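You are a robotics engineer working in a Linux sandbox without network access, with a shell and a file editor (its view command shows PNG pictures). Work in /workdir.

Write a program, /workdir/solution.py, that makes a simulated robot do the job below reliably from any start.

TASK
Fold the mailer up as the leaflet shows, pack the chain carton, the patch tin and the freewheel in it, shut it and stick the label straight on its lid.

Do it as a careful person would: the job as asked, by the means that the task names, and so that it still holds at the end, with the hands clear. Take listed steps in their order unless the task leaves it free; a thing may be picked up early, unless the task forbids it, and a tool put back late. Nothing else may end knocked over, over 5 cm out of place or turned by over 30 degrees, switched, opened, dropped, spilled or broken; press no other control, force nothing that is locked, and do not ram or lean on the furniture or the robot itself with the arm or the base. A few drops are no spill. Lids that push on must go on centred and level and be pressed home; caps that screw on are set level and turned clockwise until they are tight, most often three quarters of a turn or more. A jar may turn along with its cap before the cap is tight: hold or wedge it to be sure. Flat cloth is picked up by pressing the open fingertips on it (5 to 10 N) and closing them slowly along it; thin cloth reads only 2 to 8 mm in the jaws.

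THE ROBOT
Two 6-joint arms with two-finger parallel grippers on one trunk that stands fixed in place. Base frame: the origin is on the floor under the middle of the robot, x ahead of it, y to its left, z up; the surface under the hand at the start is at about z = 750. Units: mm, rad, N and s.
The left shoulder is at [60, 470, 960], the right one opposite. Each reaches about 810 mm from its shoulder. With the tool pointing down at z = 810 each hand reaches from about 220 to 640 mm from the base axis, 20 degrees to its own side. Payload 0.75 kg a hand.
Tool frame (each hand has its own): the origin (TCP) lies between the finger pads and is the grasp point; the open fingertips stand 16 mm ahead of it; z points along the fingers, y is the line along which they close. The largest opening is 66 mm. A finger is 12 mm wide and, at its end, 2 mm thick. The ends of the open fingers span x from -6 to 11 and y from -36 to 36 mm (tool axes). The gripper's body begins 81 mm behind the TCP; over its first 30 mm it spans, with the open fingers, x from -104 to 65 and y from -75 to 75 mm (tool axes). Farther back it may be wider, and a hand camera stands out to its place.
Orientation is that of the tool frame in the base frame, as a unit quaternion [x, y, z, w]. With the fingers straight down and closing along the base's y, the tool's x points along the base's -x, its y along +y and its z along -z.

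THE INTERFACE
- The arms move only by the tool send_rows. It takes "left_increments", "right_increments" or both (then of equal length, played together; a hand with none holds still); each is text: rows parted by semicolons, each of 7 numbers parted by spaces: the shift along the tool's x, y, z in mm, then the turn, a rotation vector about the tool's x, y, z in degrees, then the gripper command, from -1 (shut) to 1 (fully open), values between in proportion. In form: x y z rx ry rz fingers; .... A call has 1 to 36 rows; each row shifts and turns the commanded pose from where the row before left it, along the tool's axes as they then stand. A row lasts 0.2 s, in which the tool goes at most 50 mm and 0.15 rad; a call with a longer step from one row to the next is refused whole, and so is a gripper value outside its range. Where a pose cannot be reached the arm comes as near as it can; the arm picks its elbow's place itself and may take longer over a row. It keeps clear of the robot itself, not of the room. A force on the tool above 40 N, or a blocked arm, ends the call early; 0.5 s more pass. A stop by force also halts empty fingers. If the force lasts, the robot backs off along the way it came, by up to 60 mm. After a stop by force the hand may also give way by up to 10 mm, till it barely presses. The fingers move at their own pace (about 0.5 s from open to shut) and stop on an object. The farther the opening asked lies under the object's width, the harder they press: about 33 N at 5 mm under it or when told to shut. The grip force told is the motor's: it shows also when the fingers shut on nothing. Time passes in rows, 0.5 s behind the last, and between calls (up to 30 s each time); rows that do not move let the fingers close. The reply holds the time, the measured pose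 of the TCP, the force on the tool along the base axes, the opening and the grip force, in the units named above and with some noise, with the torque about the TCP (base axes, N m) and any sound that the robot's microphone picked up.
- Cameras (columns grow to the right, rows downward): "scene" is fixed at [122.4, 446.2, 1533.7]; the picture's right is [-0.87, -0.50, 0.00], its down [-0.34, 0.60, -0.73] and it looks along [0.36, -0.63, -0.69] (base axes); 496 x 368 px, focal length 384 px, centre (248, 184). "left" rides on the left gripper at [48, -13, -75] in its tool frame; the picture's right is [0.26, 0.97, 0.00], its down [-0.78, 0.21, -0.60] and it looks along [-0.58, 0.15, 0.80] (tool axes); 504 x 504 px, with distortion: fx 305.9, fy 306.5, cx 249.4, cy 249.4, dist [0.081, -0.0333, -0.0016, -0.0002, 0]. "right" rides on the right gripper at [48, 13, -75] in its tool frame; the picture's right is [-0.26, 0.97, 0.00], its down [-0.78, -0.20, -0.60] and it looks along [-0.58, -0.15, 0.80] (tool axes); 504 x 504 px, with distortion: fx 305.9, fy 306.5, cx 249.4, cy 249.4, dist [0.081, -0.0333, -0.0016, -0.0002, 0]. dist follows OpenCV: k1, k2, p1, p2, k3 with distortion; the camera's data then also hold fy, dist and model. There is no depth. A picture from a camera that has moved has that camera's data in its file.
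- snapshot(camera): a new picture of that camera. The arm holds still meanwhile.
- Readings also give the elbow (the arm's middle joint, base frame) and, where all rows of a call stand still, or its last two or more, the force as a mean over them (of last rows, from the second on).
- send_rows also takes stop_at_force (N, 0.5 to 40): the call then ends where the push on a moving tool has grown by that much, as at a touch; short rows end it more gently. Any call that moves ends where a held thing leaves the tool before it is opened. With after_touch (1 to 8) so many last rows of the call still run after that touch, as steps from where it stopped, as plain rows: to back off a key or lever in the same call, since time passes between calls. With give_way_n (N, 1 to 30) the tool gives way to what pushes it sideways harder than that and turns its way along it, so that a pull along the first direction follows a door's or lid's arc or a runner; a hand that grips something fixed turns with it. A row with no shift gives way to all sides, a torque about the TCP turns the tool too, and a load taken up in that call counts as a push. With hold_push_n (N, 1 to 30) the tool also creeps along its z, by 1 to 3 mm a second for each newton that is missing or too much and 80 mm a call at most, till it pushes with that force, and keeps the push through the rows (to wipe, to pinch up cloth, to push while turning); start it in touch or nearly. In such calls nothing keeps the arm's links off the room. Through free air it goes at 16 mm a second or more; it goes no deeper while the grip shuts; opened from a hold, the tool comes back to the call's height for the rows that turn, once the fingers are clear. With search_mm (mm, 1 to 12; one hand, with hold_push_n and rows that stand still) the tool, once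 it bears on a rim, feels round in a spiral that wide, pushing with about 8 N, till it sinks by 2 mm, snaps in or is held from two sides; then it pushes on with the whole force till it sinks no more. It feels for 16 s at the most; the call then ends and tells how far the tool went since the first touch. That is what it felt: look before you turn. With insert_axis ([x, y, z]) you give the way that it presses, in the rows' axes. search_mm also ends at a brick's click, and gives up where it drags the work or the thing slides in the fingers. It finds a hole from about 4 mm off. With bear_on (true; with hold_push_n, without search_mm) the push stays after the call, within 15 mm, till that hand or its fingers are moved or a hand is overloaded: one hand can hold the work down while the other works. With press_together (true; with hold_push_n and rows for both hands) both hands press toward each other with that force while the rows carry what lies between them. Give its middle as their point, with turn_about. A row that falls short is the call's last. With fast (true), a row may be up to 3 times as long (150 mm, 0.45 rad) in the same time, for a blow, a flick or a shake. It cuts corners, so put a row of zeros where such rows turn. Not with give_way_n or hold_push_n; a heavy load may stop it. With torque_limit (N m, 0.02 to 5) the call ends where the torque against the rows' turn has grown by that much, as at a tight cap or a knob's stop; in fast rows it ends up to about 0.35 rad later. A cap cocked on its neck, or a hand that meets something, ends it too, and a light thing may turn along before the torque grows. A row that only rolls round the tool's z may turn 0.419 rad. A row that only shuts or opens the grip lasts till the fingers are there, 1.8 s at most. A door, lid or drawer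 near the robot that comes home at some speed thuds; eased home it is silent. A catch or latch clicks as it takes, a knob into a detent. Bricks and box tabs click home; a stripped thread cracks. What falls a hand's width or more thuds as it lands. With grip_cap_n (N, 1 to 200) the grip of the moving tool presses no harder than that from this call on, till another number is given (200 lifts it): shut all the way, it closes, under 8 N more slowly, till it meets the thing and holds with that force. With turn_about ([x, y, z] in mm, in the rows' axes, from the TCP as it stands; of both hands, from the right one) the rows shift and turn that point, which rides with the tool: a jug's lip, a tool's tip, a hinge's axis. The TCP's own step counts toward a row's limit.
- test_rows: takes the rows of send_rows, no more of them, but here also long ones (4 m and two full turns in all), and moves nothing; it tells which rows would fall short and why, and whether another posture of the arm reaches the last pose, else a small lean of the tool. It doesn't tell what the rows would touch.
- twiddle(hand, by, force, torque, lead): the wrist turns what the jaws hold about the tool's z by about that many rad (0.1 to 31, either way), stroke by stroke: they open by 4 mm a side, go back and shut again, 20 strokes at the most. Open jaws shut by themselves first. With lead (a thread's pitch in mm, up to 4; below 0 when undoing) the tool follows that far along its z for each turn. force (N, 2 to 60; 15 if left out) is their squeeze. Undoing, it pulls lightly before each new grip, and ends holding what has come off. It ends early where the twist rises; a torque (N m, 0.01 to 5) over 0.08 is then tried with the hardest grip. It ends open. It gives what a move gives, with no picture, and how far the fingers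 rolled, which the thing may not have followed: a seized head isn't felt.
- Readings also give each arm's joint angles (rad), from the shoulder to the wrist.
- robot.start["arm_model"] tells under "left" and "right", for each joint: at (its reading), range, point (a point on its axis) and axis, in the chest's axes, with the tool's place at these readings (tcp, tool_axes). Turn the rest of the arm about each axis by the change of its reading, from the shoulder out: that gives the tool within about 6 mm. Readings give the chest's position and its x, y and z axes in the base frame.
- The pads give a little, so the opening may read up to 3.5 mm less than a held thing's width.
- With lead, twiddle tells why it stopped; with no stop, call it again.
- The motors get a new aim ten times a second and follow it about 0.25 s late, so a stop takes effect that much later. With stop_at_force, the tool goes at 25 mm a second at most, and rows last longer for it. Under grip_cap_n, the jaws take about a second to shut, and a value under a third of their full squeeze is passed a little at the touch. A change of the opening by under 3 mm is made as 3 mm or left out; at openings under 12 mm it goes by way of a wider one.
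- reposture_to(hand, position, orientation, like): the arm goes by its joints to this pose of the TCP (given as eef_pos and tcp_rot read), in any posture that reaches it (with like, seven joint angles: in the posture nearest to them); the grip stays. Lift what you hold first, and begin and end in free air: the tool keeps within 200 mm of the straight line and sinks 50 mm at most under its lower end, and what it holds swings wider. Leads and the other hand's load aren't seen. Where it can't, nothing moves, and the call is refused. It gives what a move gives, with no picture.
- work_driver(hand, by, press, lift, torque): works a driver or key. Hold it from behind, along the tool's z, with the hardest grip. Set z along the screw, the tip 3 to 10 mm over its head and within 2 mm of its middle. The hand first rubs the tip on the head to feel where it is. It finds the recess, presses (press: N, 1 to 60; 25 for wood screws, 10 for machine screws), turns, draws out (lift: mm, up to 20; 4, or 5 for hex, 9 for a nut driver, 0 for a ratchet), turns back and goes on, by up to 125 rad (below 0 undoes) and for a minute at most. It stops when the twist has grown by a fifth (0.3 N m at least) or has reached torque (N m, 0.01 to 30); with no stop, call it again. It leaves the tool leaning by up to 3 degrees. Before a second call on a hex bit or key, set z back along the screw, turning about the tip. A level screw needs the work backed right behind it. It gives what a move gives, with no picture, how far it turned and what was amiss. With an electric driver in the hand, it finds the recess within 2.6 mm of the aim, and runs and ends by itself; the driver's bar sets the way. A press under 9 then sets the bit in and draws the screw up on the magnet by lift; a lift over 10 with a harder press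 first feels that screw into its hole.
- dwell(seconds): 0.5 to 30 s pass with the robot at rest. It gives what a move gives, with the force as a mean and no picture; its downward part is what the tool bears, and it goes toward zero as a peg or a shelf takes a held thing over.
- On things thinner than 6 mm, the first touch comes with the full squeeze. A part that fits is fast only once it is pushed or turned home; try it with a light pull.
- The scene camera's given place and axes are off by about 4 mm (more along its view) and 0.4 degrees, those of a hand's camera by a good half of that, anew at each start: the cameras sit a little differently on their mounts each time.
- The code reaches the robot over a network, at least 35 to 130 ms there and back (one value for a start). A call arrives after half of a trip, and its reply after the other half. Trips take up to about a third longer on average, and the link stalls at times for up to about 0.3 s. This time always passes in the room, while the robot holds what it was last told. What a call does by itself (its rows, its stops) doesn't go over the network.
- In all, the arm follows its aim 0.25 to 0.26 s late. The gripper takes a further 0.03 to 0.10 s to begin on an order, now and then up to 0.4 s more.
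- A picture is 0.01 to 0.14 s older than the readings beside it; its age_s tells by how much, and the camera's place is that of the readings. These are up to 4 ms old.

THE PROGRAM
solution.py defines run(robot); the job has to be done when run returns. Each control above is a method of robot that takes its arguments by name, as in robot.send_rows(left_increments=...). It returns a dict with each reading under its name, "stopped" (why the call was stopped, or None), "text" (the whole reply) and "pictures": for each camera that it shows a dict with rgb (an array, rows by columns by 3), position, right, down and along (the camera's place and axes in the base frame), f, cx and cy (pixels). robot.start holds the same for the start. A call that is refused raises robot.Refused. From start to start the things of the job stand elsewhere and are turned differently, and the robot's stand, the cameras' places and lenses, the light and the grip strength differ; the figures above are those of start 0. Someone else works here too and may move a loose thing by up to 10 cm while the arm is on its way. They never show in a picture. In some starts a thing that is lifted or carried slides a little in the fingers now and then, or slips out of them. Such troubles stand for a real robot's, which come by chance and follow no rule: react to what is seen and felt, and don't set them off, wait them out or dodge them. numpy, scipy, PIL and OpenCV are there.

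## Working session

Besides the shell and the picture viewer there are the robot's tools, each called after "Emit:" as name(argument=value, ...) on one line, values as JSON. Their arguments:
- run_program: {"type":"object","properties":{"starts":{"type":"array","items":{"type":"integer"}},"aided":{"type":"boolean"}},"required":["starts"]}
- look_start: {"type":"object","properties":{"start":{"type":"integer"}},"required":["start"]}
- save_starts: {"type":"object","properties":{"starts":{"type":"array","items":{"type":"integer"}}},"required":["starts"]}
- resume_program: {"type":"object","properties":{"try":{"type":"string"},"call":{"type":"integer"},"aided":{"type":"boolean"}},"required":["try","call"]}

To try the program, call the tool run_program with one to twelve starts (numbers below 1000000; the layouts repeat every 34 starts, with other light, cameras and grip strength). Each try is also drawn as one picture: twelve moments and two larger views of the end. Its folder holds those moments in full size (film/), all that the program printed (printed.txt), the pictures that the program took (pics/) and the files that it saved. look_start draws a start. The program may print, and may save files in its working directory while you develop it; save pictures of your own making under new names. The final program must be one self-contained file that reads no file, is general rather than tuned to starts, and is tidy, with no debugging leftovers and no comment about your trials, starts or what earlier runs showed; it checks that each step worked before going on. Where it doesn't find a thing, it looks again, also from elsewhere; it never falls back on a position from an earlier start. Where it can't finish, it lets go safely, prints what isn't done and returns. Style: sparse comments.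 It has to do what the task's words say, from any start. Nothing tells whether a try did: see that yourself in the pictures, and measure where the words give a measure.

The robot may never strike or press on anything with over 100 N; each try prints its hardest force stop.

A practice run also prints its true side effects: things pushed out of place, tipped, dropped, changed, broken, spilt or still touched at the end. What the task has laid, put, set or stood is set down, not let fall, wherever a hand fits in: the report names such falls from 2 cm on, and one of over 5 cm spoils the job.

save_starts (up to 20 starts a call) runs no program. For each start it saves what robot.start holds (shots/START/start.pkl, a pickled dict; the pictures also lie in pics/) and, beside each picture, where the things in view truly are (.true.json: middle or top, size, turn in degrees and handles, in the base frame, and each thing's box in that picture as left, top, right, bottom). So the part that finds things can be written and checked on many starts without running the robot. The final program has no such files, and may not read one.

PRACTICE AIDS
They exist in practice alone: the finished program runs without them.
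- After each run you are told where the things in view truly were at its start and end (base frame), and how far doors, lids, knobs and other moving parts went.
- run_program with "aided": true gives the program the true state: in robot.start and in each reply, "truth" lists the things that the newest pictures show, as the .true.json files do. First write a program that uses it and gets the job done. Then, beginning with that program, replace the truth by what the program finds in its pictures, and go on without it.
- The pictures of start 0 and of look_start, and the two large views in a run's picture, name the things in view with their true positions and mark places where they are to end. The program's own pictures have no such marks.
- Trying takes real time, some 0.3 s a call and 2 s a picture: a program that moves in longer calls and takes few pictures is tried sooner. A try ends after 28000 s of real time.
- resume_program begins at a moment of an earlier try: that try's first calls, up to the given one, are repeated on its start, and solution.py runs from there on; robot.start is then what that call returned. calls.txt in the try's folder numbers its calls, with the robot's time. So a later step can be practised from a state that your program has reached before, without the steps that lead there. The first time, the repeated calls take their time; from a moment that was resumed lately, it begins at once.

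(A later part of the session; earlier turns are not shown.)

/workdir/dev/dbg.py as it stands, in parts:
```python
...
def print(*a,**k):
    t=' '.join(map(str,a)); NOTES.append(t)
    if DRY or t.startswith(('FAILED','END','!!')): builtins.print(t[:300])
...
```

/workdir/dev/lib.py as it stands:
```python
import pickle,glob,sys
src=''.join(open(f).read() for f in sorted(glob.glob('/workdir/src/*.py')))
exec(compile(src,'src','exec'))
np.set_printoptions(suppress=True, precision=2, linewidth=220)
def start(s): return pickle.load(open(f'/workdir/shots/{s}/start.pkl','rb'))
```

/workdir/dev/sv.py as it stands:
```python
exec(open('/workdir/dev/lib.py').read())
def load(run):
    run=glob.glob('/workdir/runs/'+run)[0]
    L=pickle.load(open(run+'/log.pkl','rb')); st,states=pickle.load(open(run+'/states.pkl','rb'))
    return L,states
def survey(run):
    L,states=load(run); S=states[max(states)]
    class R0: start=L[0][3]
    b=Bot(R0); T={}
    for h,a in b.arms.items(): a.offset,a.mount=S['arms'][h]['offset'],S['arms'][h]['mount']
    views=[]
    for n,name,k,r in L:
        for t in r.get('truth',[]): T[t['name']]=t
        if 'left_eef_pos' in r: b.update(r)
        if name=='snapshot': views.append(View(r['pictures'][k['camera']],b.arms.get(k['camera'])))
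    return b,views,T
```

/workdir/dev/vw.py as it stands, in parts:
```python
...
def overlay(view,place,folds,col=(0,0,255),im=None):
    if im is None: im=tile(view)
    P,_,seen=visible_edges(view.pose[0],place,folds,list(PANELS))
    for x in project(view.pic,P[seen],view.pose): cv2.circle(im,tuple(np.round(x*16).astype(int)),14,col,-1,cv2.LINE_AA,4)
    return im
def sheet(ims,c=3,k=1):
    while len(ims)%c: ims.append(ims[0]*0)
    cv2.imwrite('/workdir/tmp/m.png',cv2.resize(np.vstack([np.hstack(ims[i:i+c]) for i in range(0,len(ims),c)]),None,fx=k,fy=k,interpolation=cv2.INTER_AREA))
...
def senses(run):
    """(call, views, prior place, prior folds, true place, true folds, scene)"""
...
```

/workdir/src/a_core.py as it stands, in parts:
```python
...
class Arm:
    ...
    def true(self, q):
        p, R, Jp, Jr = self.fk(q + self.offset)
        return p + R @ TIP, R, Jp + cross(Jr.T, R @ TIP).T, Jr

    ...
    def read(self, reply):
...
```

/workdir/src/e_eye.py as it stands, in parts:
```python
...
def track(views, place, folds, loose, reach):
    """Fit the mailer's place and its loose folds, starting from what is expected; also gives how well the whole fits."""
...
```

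```bash
cd /workdir && cat dev/vw.py tmp/t15.py dev/nt.sh dev/snap.py; ls runs | tail -20
```

```text
exec(open('/workdir/dev/sv.py').read())
import os
def allviews(run):
    """{call: (view, truth so far)}, states"""
    L,states=load(run); S=states[max(states)]
    st=pickle.load(open(glob.glob('/workdir/runs/'+run)[0]+'/states.pkl','rb'))[0]
    st['pictures']={c:dict(p,rgb=np.zeros((2,2,3))) for c,p in st['pictures'].items()}
    class R0: start=st
    b=Bot(R0); views={}; T={}
    for h,a in b.arms.items(): a.offset,a.mount=S['arms'][h]['offset'],S['arms'][h]['mount']
    for n,name,k,r in L:
        for t in r.get('truth',[]): T[t['name']]=dict(t,n=n)
        if 'left_eef_pos' in r: b.update(r)
        if name=='snapshot': views[n]=View(r['pictures'][k['camera']],b.arms.get(k['camera'])),dict(T)
    return views,states
def runs(g): return [os.path.basename(r) for r in sorted(glob.glob('/workdir/runs/'+g+'*'))]
def tile(view):
    im=np.ascontiguousarray((255*(view.pic['rgb'][...,::-1]/255.)**.75).astype(np.uint8)); return np.pad(im,((0,504-im.shape[0]),(0,504-im.shape[1]),(0,0)))
def overlay(view,place,folds,col=(0,0,255),im=None):
    if im is None: im=tile(view)
    P,_,seen=visible_edges(view.pose[0],place,folds,list(PANELS))
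    for x in project(view.pic,P[seen],view.pose): cv2.circle(im,tuple(np.round(x*16).astype(int)),14,col,-1,cv2.LINE_AA,4)
    return im
def sheet(ims,c=3,k=1):
    while len(ims)%c: ims.append(ims[0]*0)
    cv2.imwrite('/workdir/tmp/m.png',cv2.resize(np.vstack([np.hstack(ims[i:i+c]) for i in range(0,len(ims),c)]),None,fx=k,fy=k,interpolation=cv2.INTER_AREA))
NAMES={n:('mailer '+{'front':'front wall','back':'back wall','lid':'lid','flap':'tuck flap'}.get(n,n.replace('outer','outer wall').replace('inner','inner wall').replace('top','wall top').replace('wing','lid wing'))) for n in PANELS if n!='base'}
def senses(run):
    """(call, views, prior place, prior folds, true place, true folds, scene)"""
    V,states=allviews(run); S=states[max(states)]; out=[]
    for n,c,xyt,folds in S['V'].get('senses',[]):
        if n+1 in V:
            T=V[n+1][1]; m=T['mailer']
            out.append((n,[V[i][0] for i in range(n-c+1,n+1)],Place(*xyt),folds,Place(*(vec(*m['centre'][:2],np.radians(m['yaw']))+S['V']['d'])),
                        {k:T[t]['now'] for k,t in NAMES.items() if t in T and T[t]['n']>=n-c},V[n+1][0]))
    return out
exec(open('/workdir/dev/vw.py').read())
import time
LO={6:['right outer'],7:['back','lid'],8:['back','lid'],9:['left outer','back','lid'],10:['back','lid'],11:['lid','flap'],12:['lid','flap'],14:['lid','flap'],15:['lid','flap'],16:['lid','flap','left wing'],17:['lid','flap','right wing'],18:['lid','flap','left wing','right wing']}
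for r in [x for x in runs('096') if x[9:] in '3 4 8 10 13 9'.split()][int(sys.argv[1])::2]:
    S=senses(r); o=''; t0=time.time()
    for i,(n,views,pl,f,tp,tf,scene) in enumerate(S):
        if i not in LO: continue
        p,fo,sc=track(views,pl,f,LO[i],12); e=(p.xyt-tp.xyt)*[1,1,57.3]
        o+='\n  %d %.2f %s '%(i,sc,e.round(1))+' '.join('%s%d/%s'%(k,fo[k],'%d'%tf[k] if k in tf else '?') for k in LO[i])
    print(r[9:],'%.0fs'%(time.time()-t0),o.replace('\n  ',' | ').replace('  ',' ').replace('[ ','[').replace('outer','o').replace('wing','w').replace('left ','L').replace('right ','R'))
# nt.sh run from to [pattern]: notes, shortened
awk -v a=$2 -v b=$3 '$1+0>=a && $1+0<=b' /workdir/runs/$1*/notes.txt | sed -E 's/  +/ /g; s/\[ /[/g; s/\. / /g' | grep -E "${4:-.}" | cut -c1-190
# snap.py scale run:call ... : snapshots (the first at or after that call) side by side
import sys,glob,pickle,cv2,numpy as np
k=float(sys.argv[1]); ims=[]; C={}
for a in sys.argv[2:]:
    r,c=a.split(':')[:2]; r=glob.glob('/workdir/runs/'+r)[0]
    if r not in C: C[r]=pickle.load(open(r+'/log.pkl','rb'))
    n,_,kw,rep=next(x for x in C[r] if x[0]>=int(c) and x[1]=='snapshot'); im=rep['pictures'][kw['camera']]['rgb'][...,::-1]
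    im=np.pad(im,((0,504-im.shape[0]),(0,504-im.shape[1]),(0,0))); im=(255*(im/255.)**.75).astype(np.uint8); ims.append(im); print(n,kw['camera'],end='; ')
c=min(len(ims),3 if len(ims)!=4 else 2)
while len(ims)%c: ims.append(ims[0]*0)
im=np.vstack([np.hstack(ims[i:i+c]) for i in range(0,len(ims),c)])
cv2.imwrite('/workdir/tmp/m.png',cv2.resize(im,None,fx=k,fy=k,interpolation=cv2.INTER_CUBIC if k>1 else cv2.INTER_AREA))
088_start26
089_start26
090_start26
091_start26
092_start26
093_start26
094_start26
095_start26
096_start1
096_start10
096_start11
096_start13
096_start14
096_start2
096_start3
096_start4
096_start5
096_start6
096_start8
096_start9
```

```bash
cd /workdir && cat > tmp/t16.py <<'E'
exec(open('/workdir/dev/vw.py').read())
ims=[]
for r in ['096_start3','096_start4','096_start8']:
    S=senses(r); n,views,pl,f,tp,tf,scene=S[9]
    p,fo,sc=track(views,pl,f,['left outer','back','lid'],12)
    print(r,n,sc,fo['left outer'],{k:v for k,v in tf.items() if 'left' in k})
    ims.append(overlay(views[0],p,fo))
for r in ['096_start3','096_start4','096_start8']:
    S=senses(r); n,views,pl,f,tp,tf,scene=S[9]
    ims.append(overlay(views[0],tp,f,(0,255,0)))
sheet(ims,3,.8)
E
python tmp/t16.py
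```

```text
096_start3 264 0.15485292216248708 26 {'left inner': 2.2}
096_start4 265 0.1556632477120087 25 {'left inner': 9.2}
096_start8 264 0.1453716887755628 24 {'left inner': 3.8}
```

View /workdir/tmp/m.png

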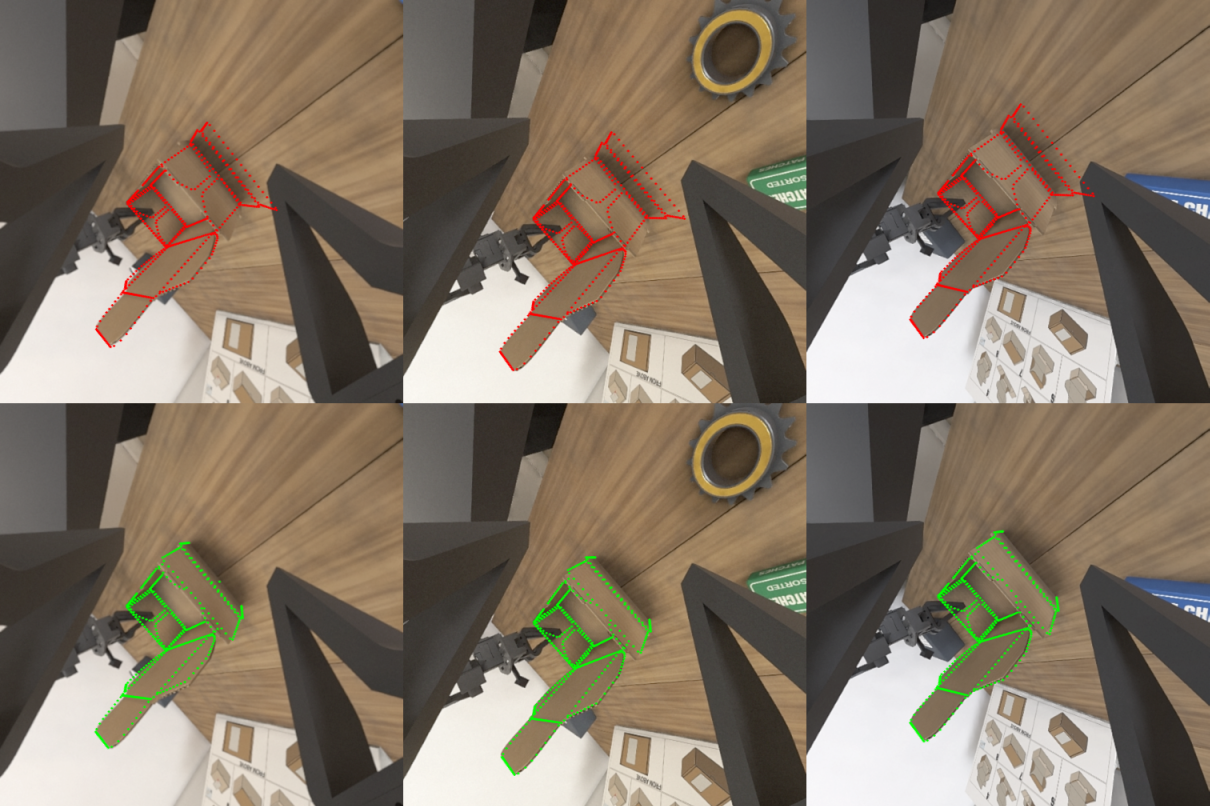

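```bash
cd /workdir && grep -h "grip (" runs/096_start{3,4,10,13}/notes.txt | cut -c1-110; cat tmp/t9.py; cat dev/geo.py | head -60; python - <<'E'
import json,glob,numpy as np
for i in range(34):
    T={}
    for f in glob.glob('/workdir/shots/%d/pics/*.true.json'%i):
        t=json.load(open(f)); t=t if isinstance(t,list) else [v for v in t.values() if isinstance(v,list)][0]
        for x in t: T[x['name']]=x
    if i==0: print([k for k in T if 'mailer ' not in k])
    print(i,*['%s %s y%s'%(k[:8],np.round(T[k].get('centre',T[k].get('top'))[:2]).astype(int),T[k].get('yaw')) for k in T if 'label' in k or 'feeder' in k],end=' | ')
E
```

```text
407 grip (3.3333333333333335, Pinch(along=-33, across=0, slant=20), 35) r [375.8  75.8 322.2] e[ 1.   0.7 -1.7
396 grip (10.0, Pinch(along=-33, across=0, slant=10), 30) r [389.9  33.5 319.8] e[ 0.1 -0.3 -2.4] F[-1  7  3] 
442 grip (3.3333333333333335, Pinch(along=-33, across=0, slant=20), 35) r [402.9  30.  312. ] e[-0.2  0.1 -3. 
403 grip (3.3333333333333335, Pinch(along=-33, across=0, slant=20), 35) r [385.1  96.3 314.4] e[-0.9 -1.1 -4.1
exec(open('/workdir/dev/lib.py').read())
import json,glob,pickle,time
for s in range(34):
    st=pickle.load(open('shots/%d/start.pkl'%s,'rb'))
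    T={}
    for f in glob.glob('shots/%d/pics/*.true.json'%s):
        d=json.load(open(f))
        for t in (d if isinstance(d,list) else d['things']): T[t['name']]=t
    if 'label' not in T: print(s,'no label'); continue
    t=T['label']; place=Place(*t['centre'][:2],np.radians(t['yaw']+90))
    class R0: start=st
    self=Job(R0); o=''
    for x0 in (330,365):
        t0=time.time()
        self.box=Place(x0,-25,-np.pi/2); goal=self.label_goal(); options=[]
        for slant in range(-60, 61, 10):
            ends = [min((self.awkwardness(way(at, pitch, slant)) + abs(pitch - 35), pitch) for pitch in range(20, 61, 5))
                    for way, at in ((self.peeling, place), (self.laying, goal))]
            options.append((round(ends[0][0] + ends[1][0] + abs(slant - 10) / 3), slant, ends[0][1], ends[1][1]) if ends[0][0]+ends[1][0]<1e9 else (1e9,))
        o+=str(min(options))
    print(s,t['centre'],t['yaw']+90,o,'%.1f'%(time.time()-t0))
# offline clearance checker and schematic renderer
exec(open('/workdir/dev/lib.py').read())
import mujoco, itertools
from scipy.spatial import ConvexHull
def box(x,y,z): return np.array(list(itertools.product(x,y,z)),float)
def finger(s):
    P=[]
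    for d,x0,x1,y0,y1 in ((0,0,9.5,0,2),(16,-6,15,1,7.5),(60,-23,30,5,25),(66,-25,32,6,26),(90,-20,25,8,28)):
        P+=[(x-4.7,s*y,-d) for x in (x0,x1) for y in (y0,y1)]
    return np.array(P,float)
G={'f+':finger(1),'f-':finger(-1),'rail':box((-25,21),(-76,76),(-90,-117)),'cam':box((42,64),(-16,28),(-88,-112)),
   'd405':box((-120,-70),(-23,23),(-110,-157)),'mount':box((-80,30),(-25,25),(-125,-160)),'body':box((-32,28),(-38,38),(-117,-215)),'wrist':box((-30,25),(-32,32),(-215,-290))}
def hull(P): return P[ConvexHull(P).vertices]
PV={n:hull(np.array([(u,v,z) for u,v in p[3] for z in (0,CARD)])) for n,p in PANELS.items()}
FIX={'slab':box((-200,178),(-700,700),(600,838)),'table':box((100,900),(-700,400),(700,750))}
MESH={**{h[0]+':'+n:(P*[1,-1 if h=='left' and n=='cam' else 1,1]) for h in HANDS for n,P in G.items()},**PV,**FIX}
names=list(MESH)
xml='<mujoco><asset>'+''.join('<mesh name="m%d" vertex="%s"/>'%(i,' '.join('%.5f'%x for x in (MESH[n]/1000).ravel())) for i,n in enumerate(names))+'</asset><worldbody>'+''.join('<body mocap="true"><geom type="mesh" mesh="m%d"/></body>'%i for i in range(len(names)))+'</worldbody></mujoco>'
M=mujoco.MjModel.from_xml_string(xml); Dd=mujoco.MjData(M)
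def poses(place,folds,**hands):
    T={n:(np.zeros(3),np.eye(3)) for n in FIX}
    fr=panel_frames(place,folds); T.update({n:fr[n] for n in PANELS})
    for h,(p,R,w) in hands.items():
        for n in G: T[h[0]+':'+n]=(p+R[:,1]*w/2*{'f+':1,'f-':-1}.get(n,0),R)
    return T
EQ={n:ConvexHull(P).equations for n,P in MESH.items()}
def sat(a,c,T):
    f=lambda a,c:((((MESH[c]@T[c][1].T+T[c][0]-T[a][0])@T[a][1])@EQ[a][:,:3].T).min(0)+EQ[a][:,3]).max()
    return max(f(a,c),f(c,a))
def clear(place,folds,lim=12,**hands):
    T=poses(place,folds,**hands)
    for n,(t,R) in T.items():
        i=names.index(n); Dd.mocap_pos[i]=t/1000; Dd.mocap_quat[i]=Rot.from_matrix(R).as_quat()[[3,0,1,2]]
    mujoco.mj_kinematics(M,Dd); out={}
    for a in T:
        if ':' not in a: continue
        for c in T:
            if ':' in c and c[0]<=a[0]: continue
            d=mujoco.mj_geomDistance(M,Dd,names.index(a),names.index(c),.05,None)*1000
            if abs(d)<1e-3: d=sat(a,c,T)
            if d<(3 if c=='slab' else lim+10*(':' in c)): out[a,c]=d
    return out
def fmt(o): return ' '.join('%s|%s %.0f'%(a,c,d) for (a,c),d in sorted(o.items(),key=lambda x:x[1]))
def draw(place,folds,az=0,el=30,size=420,span=520,centre=(0,20,70),**hands):
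    T=poses(place,folds,**hands); a,e=np.radians(az),np.radians(el)
    al=place.R@vec(-np.sin(a)*np.cos(e),np.cos(a)*np.cos(e),-np.sin(e)); ri=place.R@vec(np.cos(a),np.sin(a),0); C=np.column_stack([ri,np.cross(al,ri),al])
    img=np.full((size,size,3),255,np.uint8); Z=np.full((size,size),1e9); yy,xx=np.mgrid[:size,:size]; ID=np.zeros((size,size),int); k=0
    for n,(t,R) in T.items():
        if n in FIX: continue
        P=((MESH[n]@R.T+t-place(centre))@C)*size/span+[size/2,size/2,0]; H=ConvexHull(P); k+=1
        col=vec(110,170,210) if n in PANELS else vec(220,140,120) if n[0]=='l' else vec(120,190,120)
        for s,q in zip(H.simplices,H.equations):
            if q[2]>-1e-4: continue
            m=np.zeros((size,size),np.uint8); cv2.fillConvexPoly(m,np.round(P[s,:2]*16).astype(np.int32),1,8,4)
            z=np.clip(-(q[0]*xx+q[1]*yy+q[3])/q[2],P[s,2].min(),P[s,2].max()); m=(m>0)&(z<Z); Z[m]=z[m]; ID[m]=k; img[m]=col*(.65+.35*abs(q[:3]@unit((.3,.5,.8))))
    img[(ID!=np.roll(ID,1,0))|(ID!=np.roll(ID,1,1))]=0
    return img
def lean(h,p,tilt,roll=0):
    out=unit((p-vec(60,-470*SIDE[h],0))*[1,1,0]); z=np.sin(np.radians(tilt))*out-np.cos(np.radians(tilt))*EZ
    return frame(z,np.cross(EZ,out))@rot(EZ,roll*SIDE[h])
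['mailer', 'chain carton', 'patch tin', 'freewheel', 'label']
0 label [ 598 -476] y-91.0 | 1 label [ 508 -374] y-80.0 | 2 label [ 531 -399] y-118.0 | 3 label [ 481 -437] y-127.0 | 4 label [ 544 -439] y-117.0 | 5 label [ 386 -462] y-100.0 label fe [ 426 -469] y-100.0 | 6 label [ 401 -515] y-99.0 | 7 label [ 458 -502] y-123.0 | 8 label [ 340 -441] y-107.0 | 9 label [ 492 -417] y-124.0 | 10 label [ 541 -463] y-59.0 | 11 label [ 430 -452] y-61.0 | 12 label [ 311 -612] y-70.0 | 13 label [ 590 -471] y-57.0 | 14 label [ 473 -450] y-87.0 | 15 label [ 529 -491] y-122.0 | 16 label [ 512 -478] y-55.0 | 17 label [ 442 -330] y-123.0 | 18 label [ 474 -525] y-80.0 | 19 | 20 label [ 453 -517] y-126.0 | 21 label [ 374 -526] y-119.0 | 22 label [ 428 -481] y-72.0 | 23 label [ 588 -486] y-78.0 | 24 label [ 397 -486] y-76.0 | 25 label [ 488 -413] y-84.0 | 26 label [ 509 -356] y-112.0 | 27 label [ 454 -467] y-64.0 | 28 label [ 433 -515] y-71.0 | 29 label [ 535 -447] y-78.0 | 30 label [ 482 -358] y-78.0 | 31 label [ 443 -397] y-94.0 | 32 label [ 387 -493] y-100.0 label fe [ 427 -500] y-100.0 | 33 label [ 536 -489] y-115.0 | 
```

```bash
cd /workdir && python dev/snap.py .75 096_start3:405 096_start4:394 096_start10:440 096_start13:401 096_start13:404 095_start26:0
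```

```text
407 right; 396 right; 442 right; 403 right; Traceback (most recent call last):
  File "/workdir/dev/snap.py", line 7, in <module>
    n,_,kw,rep=next(x for x in C[r] if x[0]>=int(c) and x[1]=='snapshot'); im=rep['pictures'][kw['camera']]['rgb'][...,::-1]
               ~~~~^^^^^^^^^^^^^^^^^^^^^^^^^^^^^^^^^^^^^^^^^^^^^^^^^^^^^^
StopIteration
```

View /workdir/tmp/m.png

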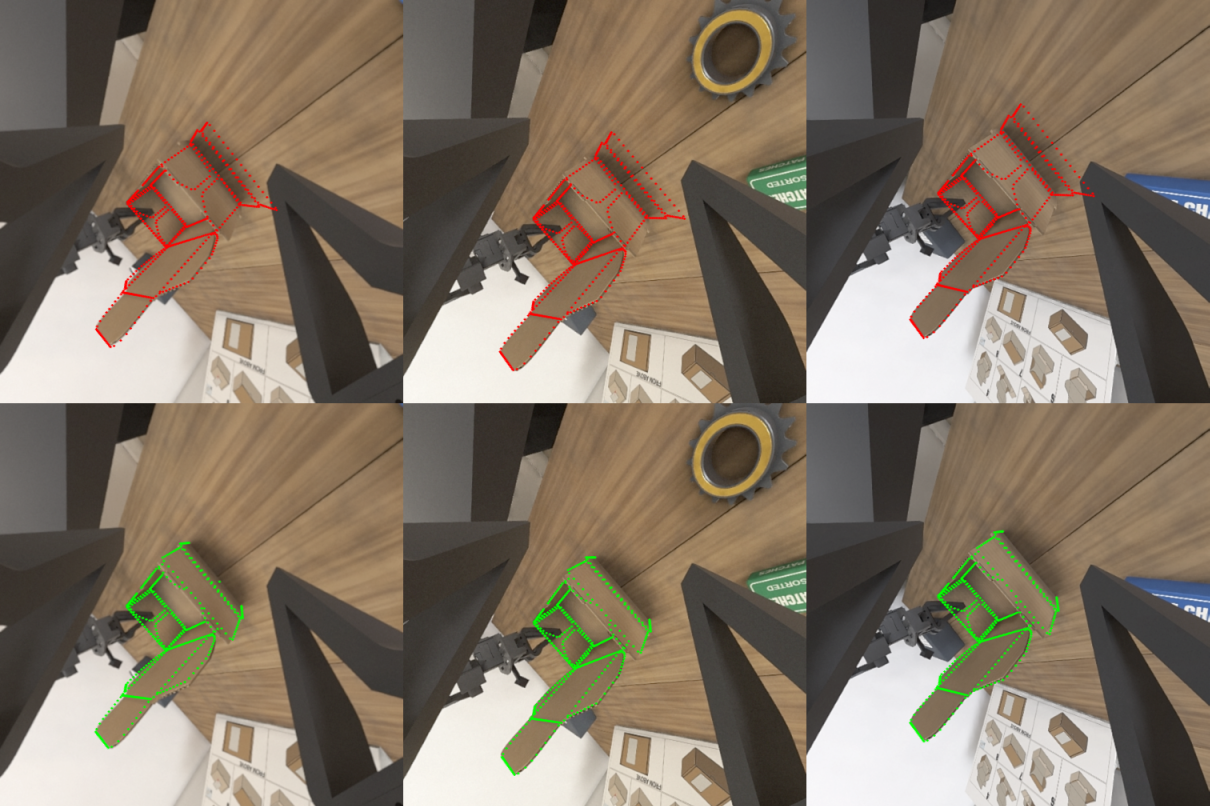

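```bash
cd /workdir && python dev/snap.py .7 096_start3:405 096_start4:394 096_start10:440 096_start13:401 096_start13:0 096_start10:0; ls runs/096_start13 runs/096_start13/film
```

```text
407 right; 396 right; 442 right; 403 right; 3 right; 3 right; runs/096_start13:
calls.txt
film
film.png
log.pkl
notes.txt
pics
printed.txt
solution.py
states.pkl

runs/096_start13/film:
00_0s.png
01_61s.png
02_116s.png
03_170s.png
04_278s.png
05_414s.png
06_573s.png
07_705s.png
08_829s.png
09_925s.png
10_1025s.png
11_1114s.png
```

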